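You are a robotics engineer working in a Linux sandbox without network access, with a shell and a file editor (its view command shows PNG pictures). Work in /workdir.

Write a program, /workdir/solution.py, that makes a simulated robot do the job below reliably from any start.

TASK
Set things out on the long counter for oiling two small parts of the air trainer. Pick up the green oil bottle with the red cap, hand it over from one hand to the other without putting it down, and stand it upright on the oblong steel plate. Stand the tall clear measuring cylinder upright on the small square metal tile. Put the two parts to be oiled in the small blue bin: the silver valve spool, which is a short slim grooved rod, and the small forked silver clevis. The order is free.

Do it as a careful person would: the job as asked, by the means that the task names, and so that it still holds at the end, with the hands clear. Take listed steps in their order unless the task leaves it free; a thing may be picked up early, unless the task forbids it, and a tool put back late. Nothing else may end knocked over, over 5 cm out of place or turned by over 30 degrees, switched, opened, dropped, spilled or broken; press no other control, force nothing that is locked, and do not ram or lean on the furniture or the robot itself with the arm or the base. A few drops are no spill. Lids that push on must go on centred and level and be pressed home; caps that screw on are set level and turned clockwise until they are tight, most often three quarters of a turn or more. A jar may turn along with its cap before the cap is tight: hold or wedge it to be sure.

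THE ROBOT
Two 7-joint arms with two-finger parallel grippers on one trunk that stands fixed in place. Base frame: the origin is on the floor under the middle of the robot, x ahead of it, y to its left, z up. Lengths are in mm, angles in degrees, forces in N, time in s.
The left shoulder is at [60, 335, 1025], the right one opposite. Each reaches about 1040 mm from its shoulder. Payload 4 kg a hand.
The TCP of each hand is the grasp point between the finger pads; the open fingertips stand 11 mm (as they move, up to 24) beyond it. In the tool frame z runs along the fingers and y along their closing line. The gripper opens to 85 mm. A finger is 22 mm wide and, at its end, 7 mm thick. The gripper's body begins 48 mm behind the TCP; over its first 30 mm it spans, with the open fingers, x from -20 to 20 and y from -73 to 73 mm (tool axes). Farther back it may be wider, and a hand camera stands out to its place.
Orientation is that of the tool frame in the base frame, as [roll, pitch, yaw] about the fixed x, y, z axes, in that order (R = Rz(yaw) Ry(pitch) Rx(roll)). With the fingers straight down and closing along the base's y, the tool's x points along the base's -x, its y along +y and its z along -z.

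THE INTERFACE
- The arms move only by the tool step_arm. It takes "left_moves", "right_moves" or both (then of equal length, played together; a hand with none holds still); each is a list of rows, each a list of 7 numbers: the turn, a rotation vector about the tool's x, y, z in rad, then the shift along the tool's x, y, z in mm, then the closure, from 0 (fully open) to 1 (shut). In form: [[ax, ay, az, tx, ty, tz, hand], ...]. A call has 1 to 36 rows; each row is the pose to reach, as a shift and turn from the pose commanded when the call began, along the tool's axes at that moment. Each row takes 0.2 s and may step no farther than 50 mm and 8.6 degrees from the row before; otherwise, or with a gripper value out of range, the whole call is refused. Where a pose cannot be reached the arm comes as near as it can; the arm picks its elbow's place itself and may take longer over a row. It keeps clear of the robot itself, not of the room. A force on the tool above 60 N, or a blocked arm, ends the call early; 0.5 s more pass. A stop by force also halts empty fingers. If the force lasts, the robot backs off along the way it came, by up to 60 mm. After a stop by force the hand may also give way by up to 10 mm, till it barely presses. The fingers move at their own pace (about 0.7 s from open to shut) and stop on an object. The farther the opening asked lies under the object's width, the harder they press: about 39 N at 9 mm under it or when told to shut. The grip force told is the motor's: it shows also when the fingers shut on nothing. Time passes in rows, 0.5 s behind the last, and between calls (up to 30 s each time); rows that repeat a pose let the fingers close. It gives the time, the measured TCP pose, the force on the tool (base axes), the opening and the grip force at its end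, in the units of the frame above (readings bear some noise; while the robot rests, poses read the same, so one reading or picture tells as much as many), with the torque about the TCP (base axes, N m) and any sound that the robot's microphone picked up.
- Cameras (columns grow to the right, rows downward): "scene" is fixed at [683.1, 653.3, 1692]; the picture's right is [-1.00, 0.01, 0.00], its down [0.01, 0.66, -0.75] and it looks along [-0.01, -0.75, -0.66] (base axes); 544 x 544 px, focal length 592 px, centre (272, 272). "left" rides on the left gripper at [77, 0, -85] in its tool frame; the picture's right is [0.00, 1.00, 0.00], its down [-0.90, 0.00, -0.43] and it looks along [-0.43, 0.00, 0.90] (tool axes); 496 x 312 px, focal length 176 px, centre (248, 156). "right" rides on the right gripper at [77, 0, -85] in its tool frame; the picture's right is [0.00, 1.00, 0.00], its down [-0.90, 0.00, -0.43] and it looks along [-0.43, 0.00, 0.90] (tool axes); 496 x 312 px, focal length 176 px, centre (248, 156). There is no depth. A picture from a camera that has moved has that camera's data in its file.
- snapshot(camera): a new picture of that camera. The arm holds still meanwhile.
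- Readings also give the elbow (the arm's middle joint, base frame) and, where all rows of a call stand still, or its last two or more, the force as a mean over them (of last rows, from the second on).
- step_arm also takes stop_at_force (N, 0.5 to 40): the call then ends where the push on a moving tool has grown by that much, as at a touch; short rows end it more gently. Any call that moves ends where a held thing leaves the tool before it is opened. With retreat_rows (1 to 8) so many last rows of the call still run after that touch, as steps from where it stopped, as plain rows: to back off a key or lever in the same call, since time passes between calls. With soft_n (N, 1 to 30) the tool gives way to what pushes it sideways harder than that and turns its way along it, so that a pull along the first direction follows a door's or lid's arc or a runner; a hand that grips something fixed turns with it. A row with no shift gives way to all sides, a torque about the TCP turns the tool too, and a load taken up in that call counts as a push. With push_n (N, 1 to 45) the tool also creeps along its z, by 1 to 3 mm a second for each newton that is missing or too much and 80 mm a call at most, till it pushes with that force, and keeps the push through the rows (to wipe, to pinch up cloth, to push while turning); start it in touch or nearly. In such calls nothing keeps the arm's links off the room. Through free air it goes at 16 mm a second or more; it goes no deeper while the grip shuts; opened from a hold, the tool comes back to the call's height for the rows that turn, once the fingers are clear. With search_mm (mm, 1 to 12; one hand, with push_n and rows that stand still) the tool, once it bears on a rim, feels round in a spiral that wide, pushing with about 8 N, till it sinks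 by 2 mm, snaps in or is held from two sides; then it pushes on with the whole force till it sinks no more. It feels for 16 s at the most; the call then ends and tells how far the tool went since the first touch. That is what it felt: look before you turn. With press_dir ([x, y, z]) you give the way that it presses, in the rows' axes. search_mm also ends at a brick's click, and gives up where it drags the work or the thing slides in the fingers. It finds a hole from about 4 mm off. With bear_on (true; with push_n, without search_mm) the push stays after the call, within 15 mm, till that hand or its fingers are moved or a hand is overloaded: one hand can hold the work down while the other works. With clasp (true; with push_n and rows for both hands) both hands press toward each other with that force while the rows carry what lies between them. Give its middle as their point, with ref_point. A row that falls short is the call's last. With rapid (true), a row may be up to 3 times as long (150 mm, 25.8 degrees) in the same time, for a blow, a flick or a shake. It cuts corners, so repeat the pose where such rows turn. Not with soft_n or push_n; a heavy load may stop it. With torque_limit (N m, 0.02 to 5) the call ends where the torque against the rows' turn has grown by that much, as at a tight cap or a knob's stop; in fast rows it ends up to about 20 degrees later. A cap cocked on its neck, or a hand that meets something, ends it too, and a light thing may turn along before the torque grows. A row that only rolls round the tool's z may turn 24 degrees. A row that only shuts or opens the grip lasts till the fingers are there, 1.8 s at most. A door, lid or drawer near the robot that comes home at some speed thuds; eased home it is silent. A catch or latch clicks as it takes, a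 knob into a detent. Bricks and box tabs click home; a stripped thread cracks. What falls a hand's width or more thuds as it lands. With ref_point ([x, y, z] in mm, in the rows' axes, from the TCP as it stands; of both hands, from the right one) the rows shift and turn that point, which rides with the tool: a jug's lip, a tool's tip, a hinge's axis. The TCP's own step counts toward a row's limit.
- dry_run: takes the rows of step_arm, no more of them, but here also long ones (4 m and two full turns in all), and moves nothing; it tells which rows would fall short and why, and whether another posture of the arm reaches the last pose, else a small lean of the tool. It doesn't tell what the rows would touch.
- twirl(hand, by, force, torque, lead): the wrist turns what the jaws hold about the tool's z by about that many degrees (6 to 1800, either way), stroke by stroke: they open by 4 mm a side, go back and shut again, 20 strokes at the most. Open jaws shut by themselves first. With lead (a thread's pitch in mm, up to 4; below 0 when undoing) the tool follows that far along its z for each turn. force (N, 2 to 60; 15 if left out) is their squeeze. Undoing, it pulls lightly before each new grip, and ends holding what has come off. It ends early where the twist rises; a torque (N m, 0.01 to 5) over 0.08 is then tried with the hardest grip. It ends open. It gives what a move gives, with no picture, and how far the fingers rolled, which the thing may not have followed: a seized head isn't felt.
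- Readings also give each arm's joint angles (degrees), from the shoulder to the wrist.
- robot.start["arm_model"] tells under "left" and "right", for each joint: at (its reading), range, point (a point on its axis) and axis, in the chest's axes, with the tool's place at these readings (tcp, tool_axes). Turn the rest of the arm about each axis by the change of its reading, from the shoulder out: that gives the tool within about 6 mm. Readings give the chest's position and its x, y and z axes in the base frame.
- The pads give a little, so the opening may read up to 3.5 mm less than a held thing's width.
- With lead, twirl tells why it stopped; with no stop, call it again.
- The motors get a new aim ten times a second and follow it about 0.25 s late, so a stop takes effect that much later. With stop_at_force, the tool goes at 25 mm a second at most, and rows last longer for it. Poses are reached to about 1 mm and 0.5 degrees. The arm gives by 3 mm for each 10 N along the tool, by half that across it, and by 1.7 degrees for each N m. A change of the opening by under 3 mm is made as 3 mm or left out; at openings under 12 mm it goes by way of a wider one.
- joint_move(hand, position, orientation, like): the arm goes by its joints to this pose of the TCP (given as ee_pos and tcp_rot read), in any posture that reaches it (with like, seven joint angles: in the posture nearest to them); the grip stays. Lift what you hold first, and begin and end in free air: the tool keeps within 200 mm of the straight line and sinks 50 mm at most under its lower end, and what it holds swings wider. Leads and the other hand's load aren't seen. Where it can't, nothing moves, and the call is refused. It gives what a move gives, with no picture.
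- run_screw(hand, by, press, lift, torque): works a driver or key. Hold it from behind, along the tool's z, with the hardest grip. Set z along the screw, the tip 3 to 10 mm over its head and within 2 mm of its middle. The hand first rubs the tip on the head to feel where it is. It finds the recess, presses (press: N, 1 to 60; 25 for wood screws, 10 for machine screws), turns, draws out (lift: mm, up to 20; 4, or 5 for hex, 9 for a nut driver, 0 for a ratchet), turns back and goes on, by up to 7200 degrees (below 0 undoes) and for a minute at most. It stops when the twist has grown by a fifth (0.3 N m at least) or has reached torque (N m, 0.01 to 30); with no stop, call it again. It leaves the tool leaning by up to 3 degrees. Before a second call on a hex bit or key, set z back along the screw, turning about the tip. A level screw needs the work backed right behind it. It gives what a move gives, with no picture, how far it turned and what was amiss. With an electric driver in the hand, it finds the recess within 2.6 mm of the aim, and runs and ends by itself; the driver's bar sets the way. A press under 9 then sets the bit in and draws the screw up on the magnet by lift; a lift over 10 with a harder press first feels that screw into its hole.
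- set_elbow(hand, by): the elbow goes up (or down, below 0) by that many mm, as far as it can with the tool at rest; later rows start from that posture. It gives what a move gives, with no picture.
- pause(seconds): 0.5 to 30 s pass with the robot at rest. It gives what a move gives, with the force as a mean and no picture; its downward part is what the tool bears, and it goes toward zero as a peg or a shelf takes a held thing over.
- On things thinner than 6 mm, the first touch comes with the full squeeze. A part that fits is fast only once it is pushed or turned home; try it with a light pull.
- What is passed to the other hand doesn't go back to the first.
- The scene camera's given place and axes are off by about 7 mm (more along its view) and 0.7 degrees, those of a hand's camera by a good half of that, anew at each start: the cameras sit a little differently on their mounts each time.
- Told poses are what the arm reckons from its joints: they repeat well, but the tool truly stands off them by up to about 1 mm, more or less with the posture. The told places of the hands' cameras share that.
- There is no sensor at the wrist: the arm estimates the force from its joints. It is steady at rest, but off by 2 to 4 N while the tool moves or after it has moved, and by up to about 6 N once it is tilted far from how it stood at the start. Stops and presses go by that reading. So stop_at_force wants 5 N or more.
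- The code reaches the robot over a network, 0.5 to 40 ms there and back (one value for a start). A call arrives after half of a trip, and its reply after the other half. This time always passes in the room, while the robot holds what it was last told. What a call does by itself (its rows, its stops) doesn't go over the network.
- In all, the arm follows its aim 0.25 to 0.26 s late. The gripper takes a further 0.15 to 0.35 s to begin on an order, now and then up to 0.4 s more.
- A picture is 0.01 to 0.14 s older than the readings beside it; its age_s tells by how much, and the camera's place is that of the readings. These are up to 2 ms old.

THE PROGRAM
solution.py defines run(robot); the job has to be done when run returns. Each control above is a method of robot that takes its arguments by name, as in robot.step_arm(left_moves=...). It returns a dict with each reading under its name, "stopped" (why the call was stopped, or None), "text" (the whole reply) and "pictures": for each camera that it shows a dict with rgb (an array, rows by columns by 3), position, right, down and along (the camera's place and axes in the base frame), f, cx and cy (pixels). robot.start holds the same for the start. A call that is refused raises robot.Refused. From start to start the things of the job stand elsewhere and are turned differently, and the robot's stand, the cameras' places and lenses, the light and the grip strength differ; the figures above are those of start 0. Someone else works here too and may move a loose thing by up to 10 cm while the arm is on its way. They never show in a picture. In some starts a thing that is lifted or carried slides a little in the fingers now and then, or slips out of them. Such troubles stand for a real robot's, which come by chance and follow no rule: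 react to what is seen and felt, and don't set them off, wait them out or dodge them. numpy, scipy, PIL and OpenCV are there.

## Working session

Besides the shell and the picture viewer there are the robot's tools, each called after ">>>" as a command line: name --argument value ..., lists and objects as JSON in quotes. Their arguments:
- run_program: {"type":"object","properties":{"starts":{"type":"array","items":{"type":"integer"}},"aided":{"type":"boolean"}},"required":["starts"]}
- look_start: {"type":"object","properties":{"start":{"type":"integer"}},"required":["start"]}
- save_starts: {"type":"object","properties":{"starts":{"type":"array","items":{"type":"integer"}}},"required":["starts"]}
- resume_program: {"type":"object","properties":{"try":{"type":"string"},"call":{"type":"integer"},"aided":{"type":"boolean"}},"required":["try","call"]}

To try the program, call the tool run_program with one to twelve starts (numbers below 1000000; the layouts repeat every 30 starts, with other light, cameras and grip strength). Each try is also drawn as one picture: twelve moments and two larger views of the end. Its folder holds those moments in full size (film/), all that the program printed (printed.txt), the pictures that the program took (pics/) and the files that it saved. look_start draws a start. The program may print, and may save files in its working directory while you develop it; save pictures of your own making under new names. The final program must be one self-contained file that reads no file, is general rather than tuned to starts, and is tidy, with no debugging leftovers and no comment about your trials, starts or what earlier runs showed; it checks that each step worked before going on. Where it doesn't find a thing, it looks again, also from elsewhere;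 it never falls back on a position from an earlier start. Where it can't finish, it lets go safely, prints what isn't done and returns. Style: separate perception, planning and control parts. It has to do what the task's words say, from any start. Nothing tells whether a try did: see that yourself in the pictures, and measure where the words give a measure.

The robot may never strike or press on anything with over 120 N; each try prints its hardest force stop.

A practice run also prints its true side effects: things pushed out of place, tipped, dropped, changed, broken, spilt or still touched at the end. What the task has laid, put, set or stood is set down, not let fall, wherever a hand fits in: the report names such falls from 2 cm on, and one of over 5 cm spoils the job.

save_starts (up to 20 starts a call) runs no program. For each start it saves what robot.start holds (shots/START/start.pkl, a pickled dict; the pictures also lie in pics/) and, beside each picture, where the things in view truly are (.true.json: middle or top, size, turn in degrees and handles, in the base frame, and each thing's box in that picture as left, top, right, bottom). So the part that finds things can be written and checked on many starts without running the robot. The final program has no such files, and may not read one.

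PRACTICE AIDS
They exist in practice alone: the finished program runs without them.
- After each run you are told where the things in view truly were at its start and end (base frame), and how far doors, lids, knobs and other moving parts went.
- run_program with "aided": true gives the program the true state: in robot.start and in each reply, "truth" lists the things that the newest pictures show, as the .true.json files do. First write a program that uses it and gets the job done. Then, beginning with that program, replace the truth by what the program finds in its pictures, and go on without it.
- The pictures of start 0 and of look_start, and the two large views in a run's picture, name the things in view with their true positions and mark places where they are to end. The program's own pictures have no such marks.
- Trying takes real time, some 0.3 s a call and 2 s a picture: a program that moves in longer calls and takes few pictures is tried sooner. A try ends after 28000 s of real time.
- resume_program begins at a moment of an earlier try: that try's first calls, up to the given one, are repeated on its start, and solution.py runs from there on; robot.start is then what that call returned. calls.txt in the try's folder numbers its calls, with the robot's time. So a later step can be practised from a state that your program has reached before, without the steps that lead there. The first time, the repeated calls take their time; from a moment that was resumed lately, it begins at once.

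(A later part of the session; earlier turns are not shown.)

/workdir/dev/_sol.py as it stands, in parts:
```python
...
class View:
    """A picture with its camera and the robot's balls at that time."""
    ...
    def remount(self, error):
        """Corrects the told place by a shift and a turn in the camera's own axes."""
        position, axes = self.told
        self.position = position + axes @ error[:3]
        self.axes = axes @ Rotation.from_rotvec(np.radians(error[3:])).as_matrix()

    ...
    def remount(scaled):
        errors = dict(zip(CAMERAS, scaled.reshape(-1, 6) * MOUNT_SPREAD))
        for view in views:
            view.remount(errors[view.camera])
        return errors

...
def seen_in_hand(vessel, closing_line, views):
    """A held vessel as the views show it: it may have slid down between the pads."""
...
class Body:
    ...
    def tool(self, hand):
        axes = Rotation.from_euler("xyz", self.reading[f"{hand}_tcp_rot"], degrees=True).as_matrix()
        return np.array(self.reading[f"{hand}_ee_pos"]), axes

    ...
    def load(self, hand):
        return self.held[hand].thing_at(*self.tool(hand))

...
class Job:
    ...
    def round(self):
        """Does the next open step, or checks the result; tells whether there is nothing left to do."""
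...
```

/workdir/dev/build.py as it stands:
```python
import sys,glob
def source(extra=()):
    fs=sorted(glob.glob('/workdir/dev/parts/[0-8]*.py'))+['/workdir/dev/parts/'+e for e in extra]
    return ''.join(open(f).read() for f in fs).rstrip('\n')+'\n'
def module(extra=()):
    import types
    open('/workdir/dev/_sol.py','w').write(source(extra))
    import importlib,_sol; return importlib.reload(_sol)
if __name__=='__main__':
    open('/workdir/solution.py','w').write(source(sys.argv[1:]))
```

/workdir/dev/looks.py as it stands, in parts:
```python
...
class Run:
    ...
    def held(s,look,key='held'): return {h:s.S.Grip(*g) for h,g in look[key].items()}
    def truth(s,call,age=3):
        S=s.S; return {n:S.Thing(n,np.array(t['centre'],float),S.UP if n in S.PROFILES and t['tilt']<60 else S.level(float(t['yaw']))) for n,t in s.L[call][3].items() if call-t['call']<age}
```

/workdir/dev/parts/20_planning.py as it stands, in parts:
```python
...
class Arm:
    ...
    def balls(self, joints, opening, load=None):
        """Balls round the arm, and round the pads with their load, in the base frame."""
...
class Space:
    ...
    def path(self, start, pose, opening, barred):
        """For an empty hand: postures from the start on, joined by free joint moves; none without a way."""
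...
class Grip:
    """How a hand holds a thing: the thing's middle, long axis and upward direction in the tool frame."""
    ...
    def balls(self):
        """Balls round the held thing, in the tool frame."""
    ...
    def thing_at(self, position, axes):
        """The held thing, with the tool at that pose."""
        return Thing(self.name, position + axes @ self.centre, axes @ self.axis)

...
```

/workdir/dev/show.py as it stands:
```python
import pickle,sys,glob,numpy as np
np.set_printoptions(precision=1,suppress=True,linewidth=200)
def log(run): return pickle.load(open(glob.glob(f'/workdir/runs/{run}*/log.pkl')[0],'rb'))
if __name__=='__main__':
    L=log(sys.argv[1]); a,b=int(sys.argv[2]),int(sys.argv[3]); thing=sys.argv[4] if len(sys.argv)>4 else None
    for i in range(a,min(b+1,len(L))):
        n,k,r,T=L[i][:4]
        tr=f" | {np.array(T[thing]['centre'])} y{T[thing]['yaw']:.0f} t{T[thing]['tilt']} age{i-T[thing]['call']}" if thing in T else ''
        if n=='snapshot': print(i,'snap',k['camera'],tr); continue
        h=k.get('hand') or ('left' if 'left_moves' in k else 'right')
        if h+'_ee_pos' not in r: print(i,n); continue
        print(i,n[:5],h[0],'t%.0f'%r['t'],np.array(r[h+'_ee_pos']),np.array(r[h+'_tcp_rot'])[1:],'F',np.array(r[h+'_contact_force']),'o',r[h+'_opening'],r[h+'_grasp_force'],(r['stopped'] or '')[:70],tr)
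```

```bash
cd /workdir/dev; python3 show.py 025_start100 164 215 clevis; echo; python3 show.py 025_start101 17 62 bottle
```

```text
164 snap right  | [ 707. -318.  910.] y-28 t0 age0
165 joint l t215 [ 558.7  239.3 1144.7] [-47.  -18.7] F [0.8 1.6 1.8] o 83.2 0.0   | [ 707. -318.  910.] y-28 t0 age0
166 joint l t217 [ 360.9  313.8 1190.5] [-41.7 -13.9] F [0.6 0.  0.6] o 83.2 0.2   | [ 707. -318.  910.] y-28 t0 age0
167 joint l t219 [ 360.2  380.1 1229.7] [-35.2 -14.9] F [1.1 2.1 0.5] o 83.2 0.1   | [ 707. -318.  910.] y-28 t0 age0
168 step_ r t221 [ 350.3 -499.9 1230. ] [-35.    9.9] F [1.2 1.1 0.5] o 75.1 0.2   | [ 707. -318.  910.] y-28 t0 age0
169 joint r t224 [ 642.2 -416.4 1079.8] [-15.   52.3] F [ 0.9 -0.5 -0.9] o 75.1 0.1   | [ 707. -318.  910.] y-28 t0 age0
170 snap scene  | [ 707. -318.  910.] y-28 t0 age0
171 snap left  | [ 707. -318.  910.] y-28 t0 age0
172 snap right  | [ 707. -318.  910.] y-28 t0 age0
173 joint r t226 [ 701.2 -331.8 1008. ] [-10.1  63.3] F [-0.1  0.1 -0.8] o 75.1 0.0   | [ 707. -318.  910.] y-28 t0 age0
174 snap scene  | [ 707. -318.  910.] y-28 t0 age0
175 snap left  | [ 707. -318.  910.] y-28 t0 age0
176 snap right  | [ 707. -318.  910.] y-28 t0 age0
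177 step_ r t230 [ 703.6 -327.3  959.2] [-9.9 62.9] F [0.7 0.3 0.3] o 75.1 0.2   | [ 707. -318.  910.] y-28 t0 age0
178 snap scene  | [ 707. -318.  910.] y-28 t0 age0
179 snap left  | [ 707. -318.  910.] y-28 t0 age0
180 snap right  | [ 707. -318.  910.] y-28 t0 age0
181 step_ r t232 [ 705.9 -320.4  924.7] [-9.8 62.3] F [ 0.5 -0.5  0.4] o 75.1 0.0   | [ 707. -318.  910.] y-28 t0 age0
182 step_ r t234 [ 706.1 -320.2  925.2] [-9.9 62.3] F [ 0.1 -1.1 -0.5] o 55.9 0.2   | [ 707. -318.  910.] y-28 t0 age0
183 step_ r t236 [ 705.9 -320.4  925.2] [-9.9 62.3] F [-0.1 -1.  -0.2] o 50.9 20.6   | [ 707. -318.  910.] y-28 t0 age0
184 step_ r t236 [ 706.  -320.2  939. ] [-9.9 62.4] F [-0.8  1.1 -4.6] o 50.9 20.8   | [ 707. -318.  924.] y-28 t0 age0
185 snap scene  | [ 707. -318.  924.] y-28 t0 age0
186 snap left  | [ 707. -318.  924.] y-28 t0 age0
187 snap right  | [ 707. -318.  924.] y-28 t0 age0
188 step_ r t240 [ 693.4 -303.7  977.6] [-10.4  60.6] F [ 1.2 -0.6 -0.7] o 40.0 0.2 stopped in row 7 (right hand): the held thing left the tool; the comma  | [ 714. -315.  925.] y130 t90 age0
189 step_ r t242 [ 693.3 -303.6  977.8] [-10.4  60.6] F [ 1.1 -0.7 -0.8] o 57.1 0.1   | [ 714. -315.  925.] y130 t90 age0
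190 step_ r t245 [ 693.5 -303.5 1107.4] [-10.4  60.6] F [ 1.9 -0.5 -1.6] o 57.1 0.0   | [ 714. -315.  925.] y130 t90 age0
191 snap scene  | [ 714. -315.  925.] y130 t90 age0
192 snap left  | [ 714. -315.  925.] y130 t90 age0
193 snap right  | [ 714. -315.  925.] y130 t90 age0
194 joint r t250 [ 350.  -499.9 1230.1] [-35.1  10.1] F [ 0.1  1.4 -0.5] o 57.1 0.0   | [ 714. -315.  925.] y130 t90 age0
195 step_ l t251 [ 360.1  379.9 1229.9] [-35.2 -14.9] F [0.8 1.2 0.3] o 82.8 0.0   | [ 714. -315.  925.] y130 t90 age0
196 joint l t256 [ 430.5  149.2 1249.3] [-24.9  -0.2] F [ 0.7  0.6 -0.4] o 82.8 0.2   | [ 714. -315.  925.] y130 t90 age0
197 snap left  | [ 714. -315.  925.] y130 t90 age0
198 joint l t258 [ 670.4  129.9 1219. ] [-34.6  -7.6] F [-0.5  1.5  0.6] o 82.8 0.0   | [ 714. -315.  925.] y130 t90 age0
199 snap left  | [ 714. -315.  925.] y130 t90 age0
200 joint l t261 [ 560.1    9.7 1209.9] [-27.9 -65. ] F [0.7 1.2 0.2] o 82.8 0.0   | [ 714. -315.  925.] y130 t90 age0
201 snap left  | [ 714. -315.  925.] y130 t90 age0
202 joint l t265 [ 360.   380.4 1230.1] [-35.  -14.9] F [ 0.2 -0.1  0.5] o 82.8 0.0   | [ 714. -315.  925.] y130 t90 age0
203 snap left  | [ 714. -315.  925.] y130 t90 age0
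204 step_ r t266 [ 350.1 -500.  1229.9] [-35.   10.2] F [-0.9  1.2 -0.1] o 85.2 0.1   | [ 714. -315.  925.] y130 t90 age0
205 joint r t269 [ 430.6 -430.1 1250. ] [-24.9  -0.1] F [-1.1 -0.3 -1.4] o 85.2 0.1   | [ 714. -315.  925.] y130 t90 age0
206 snap right  | [ 714. -315.  925.] y130 t90 age0
207 joint r t272 [ 621.  -469.8 1229.8] [-39.8 -10. ] F [-2.   2.   0.4] o 85.2 0.0   | [ 714. -315.  925.] y130 t90 age0
208 snap right  | [ 714. -315.  925.] y130 t90 age0
209 joint r t275 [ 580.2 -229.8 1209.4] [-27.9  65. ] F [ 0.4 -2.  -0.5] o 85.2 0.0   | [ 714. -315.  925.] y130 t90 age0
210 snap right  | [ 714. -315.  925.] y130 t90 age0
211 joint r t278 [ 349.7 -500.  1230.3] [-35.1  10. ] F [1.1 0.1 0. ] o 85.2 0.1   | [ 714. -315.  925.] y130 t90 age0
212 snap right  | [ 714. -315.  925.] y130 t90 age0
213 snap scene  | [ 714. -315.  925.] y130 t90 age0
214 joint l t291 [ 561.6  119.2 1221.6] [-40.  -17.7] F [0.8 1.  0.1] o 82.8 0.0   | [ 714. -315.  925.] y130 t90 age0
215 snap scene  | [ 714. -315.  925.] y130 t90 age0

17 snap scene  | [ 698. -484.  985.] y2 t0 age0
18 joint r t70 [ 414.5 -771.4 1099. ] [-35.4  -6.3] F [-2.3 -0.6  1.2] o 85.2 0.1   | [ 698. -484.  985.] y2 t0 age0
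19 snap scene  | [ 698. -484.  985.] y2 t0 age0
20 snap left  | [ 698. -484.  985.] y2 t0 age0
21 snap right  | [ 698. -484.  985.] y2 t0 age0
22 joint r t74 [ 601.9 -623.3 1042.9] [-60.2  20.3] F [-2.7 -3.7  1.2] o 85.2 0.0   | [ 698. -484.  985.] y2 t0 age0
23 snap scene  | [ 698. -484.  985.] y2 t0 age0
24 snap left  | [ 698. -484.  985.] y2 t0 age0
25 snap right  | [ 698. -484.  985.] y2 t0 age0
26 joint r t76 [ 619.7 -496.5 1019.8] [-68.1   9. ] F [-2.9 -4.6  0.5] o 85.2 0.0   | [ 698. -484.  985.] y2 t0 age0
27 snap scene  | [ 698. -484.  985.] y2 t0 age0
28 snap left  | [ 698. -484.  985.] y2 t0 age0
29 snap right  | [ 698. -484.  985.] y2 t0 age0
30 step_ r t79 [ 666.  -488.3 1000.7] [-68.1   9.1] F [-3.8 -5.7  0.1] o 85.2 0.1   | [ 698. -484.  985.] y2 t0 age0
31 snap scene  | [ 698. -484.  985.] y2 t0 age0
32 snap left  | [ 698. -484.  985.] y2 t0 age0
33 snap right  | [ 698. -484.  985.] y2 t0 age0
34 step_ r t82 [ 697.1 -483.2  988.5] [-67.8   7.8] F [-3.9 -4.7  0.4] o 85.2 0.0   | [ 698. -484.  985.] y2 t0 age0
35 step_ r t83 [ 697.  -483.2  988.4] [-67.8   7.8] F [-3.9 -4.6  0.4] o 73.2 0.0   | [ 698. -484.  985.] y2 t0 age0
36 step_ r t85 [ 696.9 -483.3  988.5] [-67.8   7.8] F [-4.  -5.2  0.5] o 67.6 31.8   | [ 698. -484.  985.] y2 t0 age0
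37 step_ r t86 [ 697.2 -483.4 1016.3] [-68.   9.] F [-2.9 -4.  -3.8] o 67.6 31.1   | [ 698. -484. 1013.] y2 t0 age0
38 snap scene  | [ 698. -484. 1013.] y2 t0 age0
39 snap left  | [ 698. -484. 1013.] y2 t0 age0
40 snap right  | [ 698. -484. 1013.] y2 t0 age0
41 step_ r t90 [ 698.1 -423.5 1038. ] [-67.8  19.6] F [-2.2 -4.  -4.2] o 67.6 31.2   | [ 699. -424. 1035.] y13 t1 age0
42 snap scene  | [ 699. -424. 1035.] y13 t1 age0
43 snap left  | [ 699. -424. 1035.] y13 t1 age0
44 snap right  | [ 699. -424. 1035.] y13 t1 age0
45 step_ r t93 [ 701.7 -329.2 1043.5] [-68.   36.9] F [-0.2 -6.4  2.9] o 67.6 31.6   | [ 700. -337.  988.] y33 t7 age0
46 snap scene  | [ 700. -337.  988.] y33 t7 age0
47 snap left  | [ 700. -337.  988.] y33 t7 age0
48 snap right  | [ 700. -337.  988.] y33 t7 age0
49 step_ r t96 [ 701.  -232.4 1034.9] [-67.6  52.9] F [ 0.6 -5.  -0.5] o 67.6 31.3   | [ 691. -260.  988.] y50 t35 age0
50 snap scene  | [ 691. -260.  988.] y50 t35 age0
51 snap left  | [ 691. -260.  988.] y50 t35 age0
52 snap right  | [ 691. -260.  988.] y50 t35 age0
53 step_ r t99 [ 710.3 -151.1 1038.6] [-68.5  63.5] F [-0.8 -3.9 -4.7] o 67.6 31.1   | [ 707. -177.  989.] y63 t30 age0
54 snap scene  | [ 707. -177.  989.] y63 t30 age0
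55 snap left  | [ 707. -177.  989.] y63 t30 age0
56 snap right  | [ 707. -177.  989.] y63 t30 age0
57 step_ r t102 [ 753.8  -71.1 1038.4] [-68.   65.8] F [-1.4 -2.6 -4.3] o 67.3 30.8   | [751. -97. 989.] y63 t30 age0
58 snap scene  | [751. -97. 989.] y63 t30 age0
59 snap left  | [751. -97. 989.] y63 t30 age0
60 snap right  | [751. -97. 989.] y63 t30 age0
61 step_ r t104 [ 759.6  -61.9 1038.7] [-67.7  64.9] F [-1.3 -2.8 -4.3] o 67.3 31.4   | [756. -87. 990.] y63 t30 age0
62 snap scene  | [756. -87. 990.] y63 t30 age0
```

View /workdir/runs/025_start100/film.png

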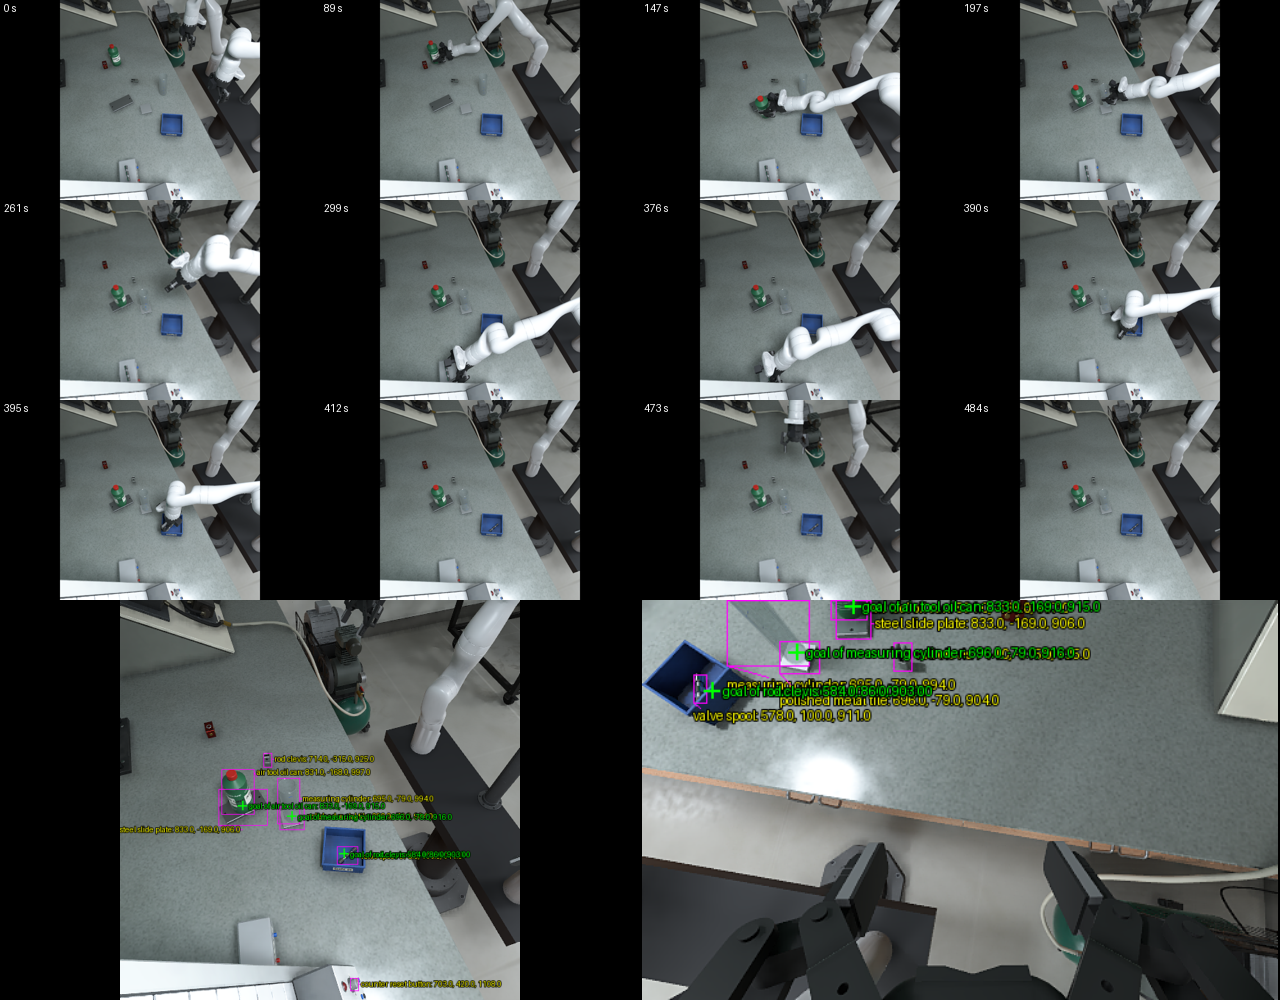

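```bash
cd /workdir/dev; export OMP_NUM_THREADS=1 OPENBLAS_NUM_THREADS=1; python3 t_hand.py 025_start101 44 56; python3 show.py 025_start101 62 112 bottle | grep -v "snap [lr]"
```

```text
44 right h88 slid -0 near 0.45(-1) true 0.44(-1) [0.39 0.24 0.23 0.25 0.23 0.19 0.19 0.2  0.14 0.12 0.11] | 0.70/49 0.00/0 0.50/592 | 0.72/50 0.00/0 0.48/582
48 right h88 slid 52 near 0.26(9) true 0.37(48) [0.15 0.17 0.15 0.14 0.14 0.15 0.18 0.23 0.27 0.28 0.25] | 0.10/83 0.00/0 0.32/460 | 0.21/294 0.00/0 0.59/352
52 right h88 slid 44 near 0.14(-7) true 0.23(33) [0.11 0.1  0.1  0.11 0.12 0.14 0.15 0.14 0.12 0.11 0.1 ] | 0.14/46 0.00/0 0.17/503 | 0.12/170 -0.05/2 0.36/416
56 right h88 slid 46 near 0.18(-2) true 0.18(36) [0.13 0.09 0.1  0.1  0.12 0.14 0.15 0.15 0.13 0.13 0.12] | 0.05/60 0.00/0 0.22/587 | 0.11/234 -0.10/9 0.26/514
62 snap scene  | [756. -87. 990.] y63 t30 age0
65 joint l t108 [ 413.4  260.1 1148.3] [-46.5 -22.8] F [ 2.8 -1.7  3. ] o 85.2 0.0   | [756. -87. 990.] y63 t30 age0
66 snap scene  | [756. -87. 990.] y63 t30 age0
69 joint l t111 [ 626.9  250.  1101.3] [-54.2 -27.6] F [ 1.9 -0.9  3.9] o 85.2 0.0   | [756. -87. 990.] y63 t30 age0
70 snap scene  | [756. -87. 990.] y63 t30 age0
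73 joint l t114 [ 703.3  100.  1053.4] [-66.  -38.7] F [ 3.1 -0.5  4.6] o 85.2 0.0   | [756. -87. 990.] y63 t30 age0
74 snap scene  | [756. -87. 990.] y63 t30 age0
77 joint l t116 [ 695.   -11.8 1011.5] [-71.8 -36.7] F [ 3.  -1.7  5.6] o 85.2 0.1   | [756. -87. 990.] y63 t30 age0
78 snap scene  | [756. -87. 990.] y63 t30 age0
81 step_ l t119 [732.5 -39.7 996.5] [-72.2 -36. ] F [ 2.6 -3.8  4. ] o 85.2 0.0   | [756. -87. 990.] y63 t30 age0
82 snap scene  | [756. -87. 990.] y63 t30 age0
85 step_ l t121 [743.6 -53.3 990.9] [-72.6 -37.5] F [ 1.8 -2.2  4. ] o 85.2 0.0 stopped in row 4 (left hand): the force on the tool changed by as much  | [761. -90. 990.] y63 t29 age0
86 step_ l t123 [ 694.3  -11.4 1012. ] [-72.1 -37.2] F [ 3.8 -2.4  5.1] o 85.2 0.1   | [761. -90. 990.] y63 t29 age0
87 snap scene  | [761. -90. 990.] y63 t29 age0
90 step_ r t126 [ 759.8  -62.2 1039.4] [-67.6  66.2] F [ 0.8 -4.   0.6] o 67.3 30.8   | [757. -87. 990.] y63 t29 age0
91 snap scene  | [757. -87. 990.] y63 t29 age0
94 joint l t129 [ 651.7   16.6 1047.6] [-78.8 -51.6] F [ 3.5 -2.5  6. ] o 85.2 0.0   | [757. -87. 990.] y63 t29 age0
95 snap scene  | [757. -87. 990.] y63 t29 age0
98 joint l t132 [ 727.8   14.9 1011.6] [-72.1 -67.4] F [ 2.1 -3.4  4.1] o 85.2 0.1   | [757. -87. 990.] y63 t29 age0
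99 snap scene  | [757. -87. 990.] y63 t29 age0
102 step_ l t136 [746.6 -29.  997.2] [-72.2 -65.9] F [ 2.6 -3.5  2.8] o 85.2 0.0   | [757. -87. 990.] y63 t29 age0
103 snap scene  | [757. -87. 990.] y63 t29 age0
106 step_ l t138 [758.5 -58.6 985.6] [-71.9 -66.8] F [-0.4 -2.7  4. ] o 85.2 0.6   | [757. -87. 990.] y63 t29 age0
107 step_ l t140 [755.2 -61.1 985.8] [-72.  -66.9] F [-6.4 -1.8  5.7] o 74.7 5.0   | [760. -89. 990.] y63 t29 age0
108 step_ l t142 [752.6 -62.5 986.1] [-72.1 -66.7] F [-10.6  -2.1   5.9] o 65.1 32.7   | [763. -91. 990.] y63 t29 age0
109 step_ r t144 [ 767.3  -66.9 1039.1] [-68.   69.1] F [-0.9 -2.5 -1.5] o 85.2 0.1   | [773. -92. 990.] y65 t28 age0
110 step_ r t146 [ 744.5  -93.4 1052.3] [-68.   61.4] F [ 0.6 -2.8 -0.3] o 85.2 0.0 stopped in row 4 (left hand): the held thing left the tool; the comman  | [ 773. -101.  990.] y42 t28 age0
111 step_ r t149 [ 731.3 -138.6 1071.1] [-67.9  64.1] F [-1.1 -2.6 -1.8] o 85.2 0.0   | [ 774. -101.  990.] y42 t28 age0
112 step_ l t151 [758.5 -57.9 984.7] [-71.7 -67.4] F [ 1.4 -2.5  3.8] o 84.9 0.0   | [763. -75. 981.] y38 t46 age0
```

View /workdir/dev/m0.png

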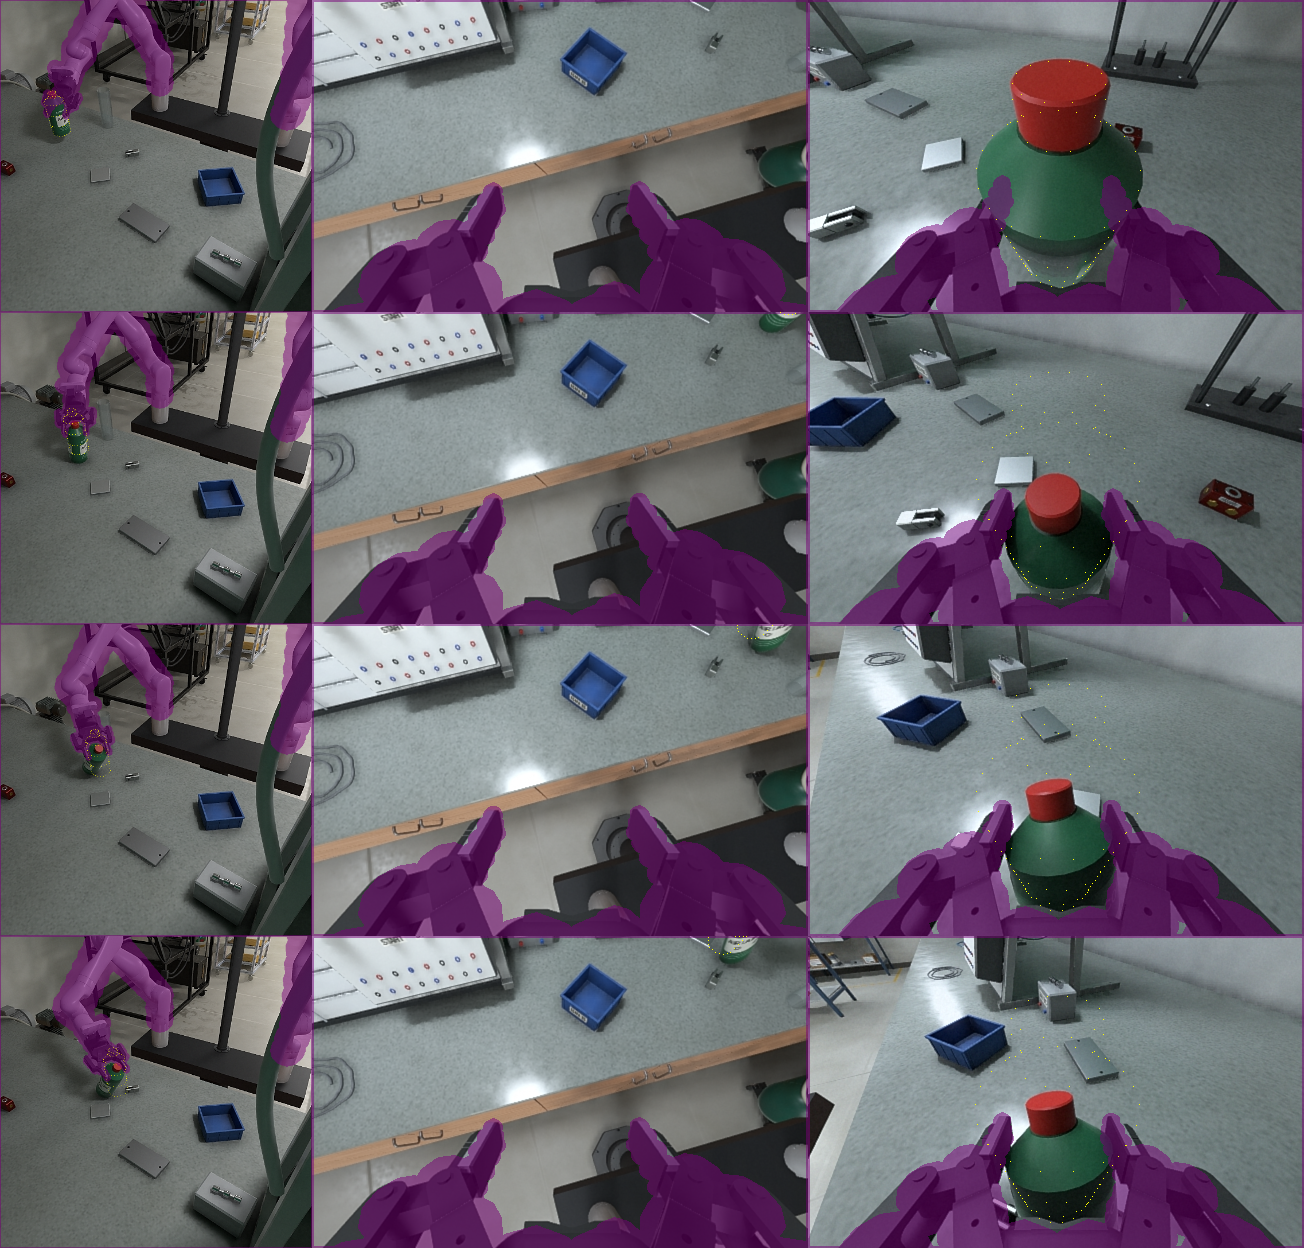

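```bash
cd /workdir/dev; cat t_inhand3.py tilts.py slides2.py; ls -d ../runs/*/ | wc -l; ls ../runs/*/looks.pkl | wc -l; du -sh ../runs; df -h /workdir | tail -1
```

```text
"""in_hand on logged looks with a held vessel: error against the truth, without the likeness gate"""
import build,looks,sys,glob,os,pickle,numpy as np,cv2
cv2.setNumThreads(1)
S=build.module()
def one(run):
    R=looks.Run(S,run); out=[]; last=None
    for lk in R.looks:
        call=lk['call']-1; T=R.truth(call,3)
        for h,g in R.held(lk).items():
            if g.name not in S.PROFILES: continue
            pos,axes=R.tool(call,h); load=g.thing_at(pos,axes); slid=(load.centre-T[g.name].centre)@load.axis if g.name in T else np.nan
            V=R.views(lk); seen=S.seen_in_hand(load,axes[:,1],V)
            out.append((run,call,g.name,slid,(load.centre-seen.centre)@load.axis,g.height))
    return out
if __name__=='__main__':
    from multiprocessing import Pool
    runs=[os.path.basename(r) for a in sys.argv[1:] for r in sorted(glob.glob('/workdir/runs/'+a))]
    with Pool(2) as p: D=sum(p.map(one,runs,1),[])
    for n in S.PROFILES:
        A=[d for d in D if d[2]==n]; print(n,len(A),'with truth',sum(np.isfinite(d[3]) for d in A))
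        print('  slides',[(d[0][-2:],d[1],round(d[3]),round(d[4])) for d in A if d[3]>=8])
        print('  false',[(d[0][-2:],d[1],round(d[3]),round(d[4]),round(d[5])) for d in A if d[3]<8 and abs(d[4])>8])
        print('  unknown',[(d[0][-2:],d[1],round(d[4]),round(d[5])) for d in A if np.isnan(d[3]) and abs(d[4])>8])
import sys,pickle,show,glob,os,numpy as np
from scipy.spatial.transform import Rotation
def tool(r,h): return np.array(r[h+'_ee_pos']),Rotation.from_euler('xyz',r[h+'_tcp_rot'],degrees=True).as_matrix()
tl=lambda a: np.degrees(np.arccos(np.clip(a[2],-1,1)))
for r in [os.path.basename(x) for a in sys.argv[1:] for x in sorted(glob.glob('/workdir/runs/'+a))]:
    if not os.path.exists(f'/workdir/runs/{r}/looks.pkl'): continue
    L=show.pickle.load(open(f'/workdir/runs/{r}/log.pkl','rb')); K=pickle.load(open(f'/workdir/runs/{r}/looks.pkl','rb')); first={}; rows={}
    for k in K:
        c=k['call']-1; rd=[l[2] for l in L[:c+1] if 'left_ee_pos' in l[2]][-1]; T=L[c][3]
        for h in('left','right'):
            g=k['held'].get(h)
            if not g or g[0] not in('bottle','cylinder'): first.pop(h,None); continue
            first.setdefault(h,(g,c)); g0,c0=first[h]; g1=k['held_after'][h]; p,A=tool(rd,h)
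            t=T[g[0]]
            rows.setdefault((c0,h,g[0]),[]).append((t['tilt'],tl(A@g0[3]),tl(A@g1[3]),np.array(t['centre'])-(p+A@g0[2]),np.array(t['centre'])-(p+A@g1[2])))
    for key,v in rows.items():
        d=max(abs(a-b) for a,b,*_ in v); e=max(abs(a-c) for a,b,c,*_ in v)
        last=v[-1]
        if d>1.5 or e>1.5 or max(np.linalg.norm(x[3]) for x in v)>4 or max(np.linalg.norm(x[4]) for x in v)>4:
            print(r[:11],*key,'true tilt in hand %.0f est err %.0f'%(d,e),'| true shift',last[3],'est err',last[4],'max %.0f'%max(np.linalg.norm(x[4]) for x in v))
import show,sys,glob,os,numpy as np
from scipy.spatial.transform import Rotation as R
n=0
for r in [os.path.basename(x) for a in sys.argv[1:] for x in sorted(glob.glob('/workdir/runs/'+a))]:
    L=show.pickle.load(open(f'/workdir/runs/{r}/log.pkl','rb')); cur={}; out=[]
    for i,(_,k,rep,T) in enumerate(L):
        if 'left_ee_pos' not in rep: continue
        for h in('left','right'):
            f=rep[h+'_grasp_force']; p=np.array(rep[h+'_ee_pos']); A=R.from_euler('xyz',rep[h+'_tcp_rot'],degrees=True).as_matrix()
            if f>10:
                if h not in cur:
                    nm=min((x for x in T if x in('bottle','cylinder','spool','clevis')),key=lambda x:np.linalg.norm(np.array(T[x]['centre'])-p)); cur[h]=[nm,None,rep['t'],0,p]; n+=nm in('spool','clevis')
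                c=cur[h]; t=T[c[0]]; c[3]+=np.linalg.norm(p-c[4]); c[4]=p
                if t['call']==i:
                    q=(np.array(t['centre'])-p)@A
                    if c[1] is not None and np.linalg.norm(q-c[1])>2.6: out.append('%s@%d %s t%.0f d%.0f'%(c[0][:3],i,(A@(q-c[1])).round().astype(int),rep['t']-c[2],c[3]))
                    c[1]=q
            elif h in cur:
                c=cur.pop(h)
                if 'left the tool' in (rep['stopped'] or ''): out.append('%s@%d LOST t%.0f d%.0f'%(c[0][:3],i,rep['t']-c[2],c[3]+np.linalg.norm(p-c[4])))
    if out: print(r,' | '.join(out))
print(n,'part grips')
112
97
19G	../runs
/dev/vda        252G   20G   62G  25% /
```

```bash
cd /workdir/dev; export OMP_NUM_THREADS=1 OPENBLAS_NUM_THREADS=1; (python3 slides2.py '01[6-9]*' '02*' > /tmp/sl.txt &  python3 tilts.py '01[6-9]*' '02*' > /tmp/ti.txt; wait); cat /tmp/sl.txt; cat /tmp/ti.txt
```

```text
017_start35 bot@59 [ -1   2 -53] t6 d68
019_start37 bot@41 [  0   1 -54] t8 d70 | cyl@197 [-3  1 -1] t11 d291
019_start39 bot@144 [  1   0 -25] t4 d55 | bot@152 LOST t12 d166
019_start42 cyl@38 [  0   0 -12] t1 d28
019_start43 spo@283 LOST t6 d202
020_start41 bot@86 [  0   1 -30] t1 d30
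020_start49 spo@294 LOST t9 d247
020_start62 bot@61 [-1  0 -5] t25 d414 | bot@126 [ -1   0 -30] t1 d30
021_start68 bot@41 [  0   0 -52] t5 d76 | cyl@223 [  0   1 -50] t7 d171 | spo@271 [-1 -1 -3] t6 d201
022_start68 bot@37 [  1   2 -29] t1 d29
022_start74 cyl@46 [  2  -3 -49] t9 d165 | cyl@50 [  0  -1 -44] t12 d220
022_start79 bot@37 [  0   0 -26] t2 d27 | cle@233 [  0   0 -15] t1 d15
023_start92 bot@33 [  0   0 -26] t2 d30 | bot@53 [-1 -1 -4] t22 d464
023_start93 spo@268 [ 0  1 -3] t6 d126
023_start95 bot@117 [ -7  -5 -52] t19 d191
023_start98 cle@152 LOST t4 d52 | cle@202 [-1 -1 -2] t6 d147 | spo@308 LOST t1 d16
025_start100 cle@188 LOST t5 d58
025_start101 bot@45 [ -3  -8 -53] t8 d186 | bot@49 [-10 -19   9] t11 d283 | bot@53 [ 1  2 -2] t14 d365 | bot@109 [ 2 -5  1] t2 d8 | bot@110 LOST t4 d9 | bot@281 LOST t38 d193 | bot@353 [-13  14 -52] t20 d135 | bot@357 LOST t23 d224
025_start102 cyl@38 [  0   0 -16] t1 d28 | cyl@42 [ -3   1 -50] t4 d79
025_start104 bot@150 [ -1  -1 -51] t20 d66
025_start105 cyl@38 [  1   0 -14] t1 d28
025_start107 bot@41 [  3  -3 -53] t6 d90 | bot@135 [ 0 -1 -4] t29 d260
154 part grips
016_start19 163 left bottle true tilt in hand 1 est err 20 | true shift [-0.1 -0.1  0.4] est err [-2.5  4.4 12.3] max 20
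017_start35 58 left bottle true tilt in hand 1 est err 1 | true shift [ -1.8   0.3 -76.3] est err [-0.8 -1.2  0.3] max 1
019_start37 36 right bottle true tilt in hand 1 est err 1 | true shift [  1.3   0.3 -54. ] est err [ 0.8 -0.  -0.7] max 2
019_start39 147 left bottle true tilt in hand 0 est err 0 | true shift [ -1.2   0.6 -24.8] est err [-1.6  1.  -0.4] max 2
019_start42 41 left cylinder true tilt in hand 1 est err 1 | true shift [ -0.4   0.  -12.7] est err [-0.1 -0.1 -1.2] max 1
019_start43 40 right bottle true tilt in hand 1 est err 1 | true shift [-0.3 -3.9  0.2] est err [-0.3 -3.9  0.2] max 4
019_start43 96 left bottle true tilt in hand 1 est err 1 | true shift [ 2.8 -2.4  0.8] est err [ 2.8 -2.4  0.8] max 4
020_start41 89 right bottle true tilt in hand 1 est err 1 | true shift [ -0.6   0.9 -30.6] est err [-0.5  0.7  0.5] max 2
020_start62 36 right bottle true tilt in hand 1 est err 1 | true shift [-0.6  0.9 -6.5] est err [-0.6  0.9 -6.5] max 7
020_start62 129 left bottle true tilt in hand 0 est err 0 | true shift [ -0.9   1.  -29.6] est err [-1.   1.9 -0.9] max 3
021_start68 40 right bottle true tilt in hand 0 est err 0 | true shift [  0.7   0.4 -51.3] est err [ 0.7  0.8 -0.7] max 2
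021_start68 218 right cylinder true tilt in hand 1 est err 1 | true shift [ -0.3  -0.9 -50.9] est err [ 0.6 -0.5 -1.5] max 2
022_start68 40 right bottle true tilt in hand 1 est err 1 | true shift [ -2.   -1.5 -28.1] est err [ -2.   -1.5 -28.1] max 29
022_start68 88 left bottle true tilt in hand 1 est err 1 | true shift [ -0.5  -0.5 -28.2] est err [-1.3  0.   1.1] max 2
022_start74 41 left cylinder true tilt in hand 1 est err 1 | true shift [  3.1  -3.  -93.7] est err [  2.4  -1.8 -31.2] max 31
022_start79 40 right bottle true tilt in hand 1 est err 1 | true shift [  1.2   3.1 -26.8] est err [  1.4   3.4 -13.7] max 15
022_start79 92 left bottle true tilt in hand 1 est err 1 | true shift [ -0.4   2.6 -14.6] est err [ 1.1 -0.4  1.9] max 15
023_start92 36 right bottle true tilt in hand 1 est err 1 | true shift [ -2.2   1.4 -28.5] est err [-2.5  1.5 -3. ] max 4
023_start95 40 left bottle true tilt in hand 0 est err 0 | true shift [ -1.2   0.4 -52.1] est err [-0.8 -1.6  0. ] max 2
023_start95 107 right bottle true tilt in hand 0 est err 0 | true shift [-10.5  -2.3 -52.2] est err [-5.8 -1.1 -0.7] max 6
025_start10 40 right bottle true tilt in hand 35 est err 35 | true shift [ -3.2 -27.1 -45.7] est err [ -3.2 -27.1 -45.7] max 54
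025_start10 332 left bottle true tilt in hand 1 est err 1 | true shift [-12.6  14.  -50.5] est err [-3.5  4.2 42.6] max 43
025_start10 41 left cylinder true tilt in hand 0 est err 0 | true shift [ -2.7   1.3 -66.1] est err [ 0.8  0.  -0.1] max 1
025_start10 144 right bottle true tilt in hand 1 est err 1 | true shift [ -1.5   0.7 -51.5] est err [-1.6  0.7 -1.5] max 2
025_start10 41 right cylinder true tilt in hand 3 est err 3 | true shift [  0.3   1.3 -13.6] est err [-1.1  1.2  2.4] max 3
025_start10 40 right bottle true tilt in hand 5 est err 5 | true shift [  2.5  -2.  -53.4] est err [-1.  -3.   0.2] max 3
025_start10 126 right bottle true tilt in hand 3 est err 3 | true shift [-0.3 -0.8 -4. ] est err [-0.3 -0.8 -4. ] max 4
025_start10 175 left bottle true tilt in hand 3 est err 3 | true shift [-0.6  0.7 -4. ] est err [ 0.6  0.2 15. ] max 15
```

```bash
cd /workdir/dev; export OMP_NUM_THREADS=1 OPENBLAS_NUM_THREADS=1; mkdir -p /workdir/hands; cat > mk_hands.py <<'E'
"""extracts looks with a held vessel: pictures, the grip as first believed, the true slide"""
import build,looks,sys,glob,os,pickle,numpy as np
S=build.module()
def one(run):
    R=looks.Run(S,run); first={}; n=0; rng=np.random.default_rng(hash(run)%1000); last={}
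    for lk in R.looks:
        call=lk['call']-1; T=R.truth(call,3); H=R.held(lk)
        for h in S.HANDS:
            g=H.get(h)
            if not g or g.name not in S.PROFILES: first.pop(h,None); last.pop(h,None); continue
            pos,axes=R.tool(call,h)
            if g.name not in T: continue
            t=R.L[call][3][g.name]; rel=(np.array(t['centre'])-pos)@axes
            if h not in first:
                nominal=88 if g.height>80 else 35
                first[h]=g
            g0=first[h]; load=g0.thing_at(pos,axes); slid=(load.centre-T[g.name].centre)@load.axis
            if load.axis[2]<0.95 and abs(slid)<8 and rng.random()<0.5: continue
            if abs(slid)<8 and rng.random()>0.22: continue
            pics=[(R.L[c][1]['camera'],R.L[c][2]['pictures'][R.L[c][1]['camera']],np.vstack([R.balls(c,x) for x in S.HANDS])) for c in range(call-2,call+1)]
            pickle.dump(dict(run=run,call=call,hand=h,grip=(g0.name,g0.width,g0.centre,g0.axis,g0.up),pos=pos,axes=axes,true=np.array(t['centre'],float),tilt=t['tilt'],slid=slid,pics=pics,mounts=R.mounts),open(f'/workdir/hands/{run}_{call:03d}_{h[0]}.pkl','wb')); n+=1
    return n
if __name__=='__main__':
    from multiprocessing import Pool
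    runs=[os.path.basename(r) for a in sys.argv[1:] for r in sorted(glob.glob('/workdir/runs/'+a)) if os.path.exists(r+'/looks.pkl')]
    with Pool(2) as p: print(sum(p.map(one,runs,1)))
E
time python3 mk_hands.py '01[7-9]*' '02*'; du -sh /workdir/hands
```

```text
450
788M	/workdir/hands
real	0m5.212s
user	0m3.650s
sys	0m3.819s
```

```bash
cd /workdir/dev; export OMP_NUM_THREADS=1 OPENBLAS_NUM_THREADS=1; cat > t_hands.py <<'E'
"""seen_in_hand on the extracted looks"""
import build,sys,glob,os,pickle,numpy as np,cv2
cv2.setNumThreads(1)
S=build.module()
def load(f):
    d=pickle.load(open(f,'rb')); V=[]
    for cam,p,balls in d['pics']:
        v=S.View(cam,p,balls); v.remount(d['mounts'].get(cam,np.zeros(6))); V.append(v)
    g=S.Grip(*d['grip']); return d,V,g,g.thing_at(d['pos'],d['axes'])
def one(f):
    d,V,g,ld=load(f); seen=S.seen_in_hand(ld,d['axes'][:,1],V)
    up=S.replace(ld,centre=ld.centre-d['slid']*ld.axis); again=S.seen_in_hand(up,d['axes'][:,1],V) if d['slid']>8 else up
    return os.path.basename(f)[:-4],g.name,g.height,d['slid'],(ld.centre-seen.centre)@ld.axis,d['tilt'],(up.centre-again.centre)@ld.axis
if __name__=='__main__':
    from multiprocessing import Pool
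    with Pool(2) as p: D=p.map(one,sorted(glob.glob('/workdir/hands/*.pkl')),4)
    for n in S.PROFILES:
        A=[d for d in D if d[1]==n]; sl=[d for d in A if d[3]>=10]; print(n,len(A),'slid',len(sl))
        print('  missed',[(d[0],round(d[2]),round(d[3]),round(d[4]),d[5]) for d in sl if abs(d[3]-d[4])>6])
        print('  false',[(d[0],round(d[2]),round(d[3]),round(d[4])) for d in A if d[3]<10 and abs(d[4])>8 and abs(d[3]-d[4])>6])
        print('  false again',[(d[0],round(d[2]),round(d[3]),round(d[6])) for d in sl if abs(d[6])>8])
E
time python3 t_hands.py
```

```text
bottle 338 slid 125
  missed [('021_start68_048_r', 35, 52, 0, 0), ('021_start68_072_r', 35, 51, 0, 0), ('021_start68_088_r', 35, 51, 0, 0), ('022_start68_040_r', 35, 29, 0, 0), ('022_start68_076_r', 35, 28, 0, 1), ('022_start79_092_l', 35, 14, 0, 1), ('022_start79_099_l', 35, 14, 0, 1), ('022_start79_107_l', 35, 15, 0, 1), ('022_start79_123_l', 35, 16, 0, 1), ('025_start101_048_r', 88, 52, 0, 7), ('025_start101_052_r', 88, 44, 0, 35), ('025_start101_056_r', 88, 46, 0, 30), ('025_start101_060_r', 88, 46, 0, 30), ('025_start101_064_r', 88, 45, 0, 30), ('025_start101_068_r', 88, 45, 0, 30), ('025_start101_072_r', 88, 45, 0, 30), ('025_start101_076_r', 88, 45, 0, 30), ('025_start101_080_r', 88, 45, 0, 30), ('025_start101_084_r', 88, 45, 0, 30), ('025_start101_089_r', 88, 46, 0, 29), ('025_start101_093_r', 88, 46, 0, 29), ('025_start101_097_r', 88, 46, 0, 29), ('025_start101_101_r', 88, 46, 0, 29), ('025_start101_105_r', 88, 46, 0, 29), ('025_start101_356_l', 80, 52, 94, 5)]
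  false []
  false again [('025_start101_356_l', 80, 52, 41)]
cylinder 112 slid 25
  missed []
  false []
  false again []
real	0m55.857s
user	1m43.547s
sys	0m5.620s
```

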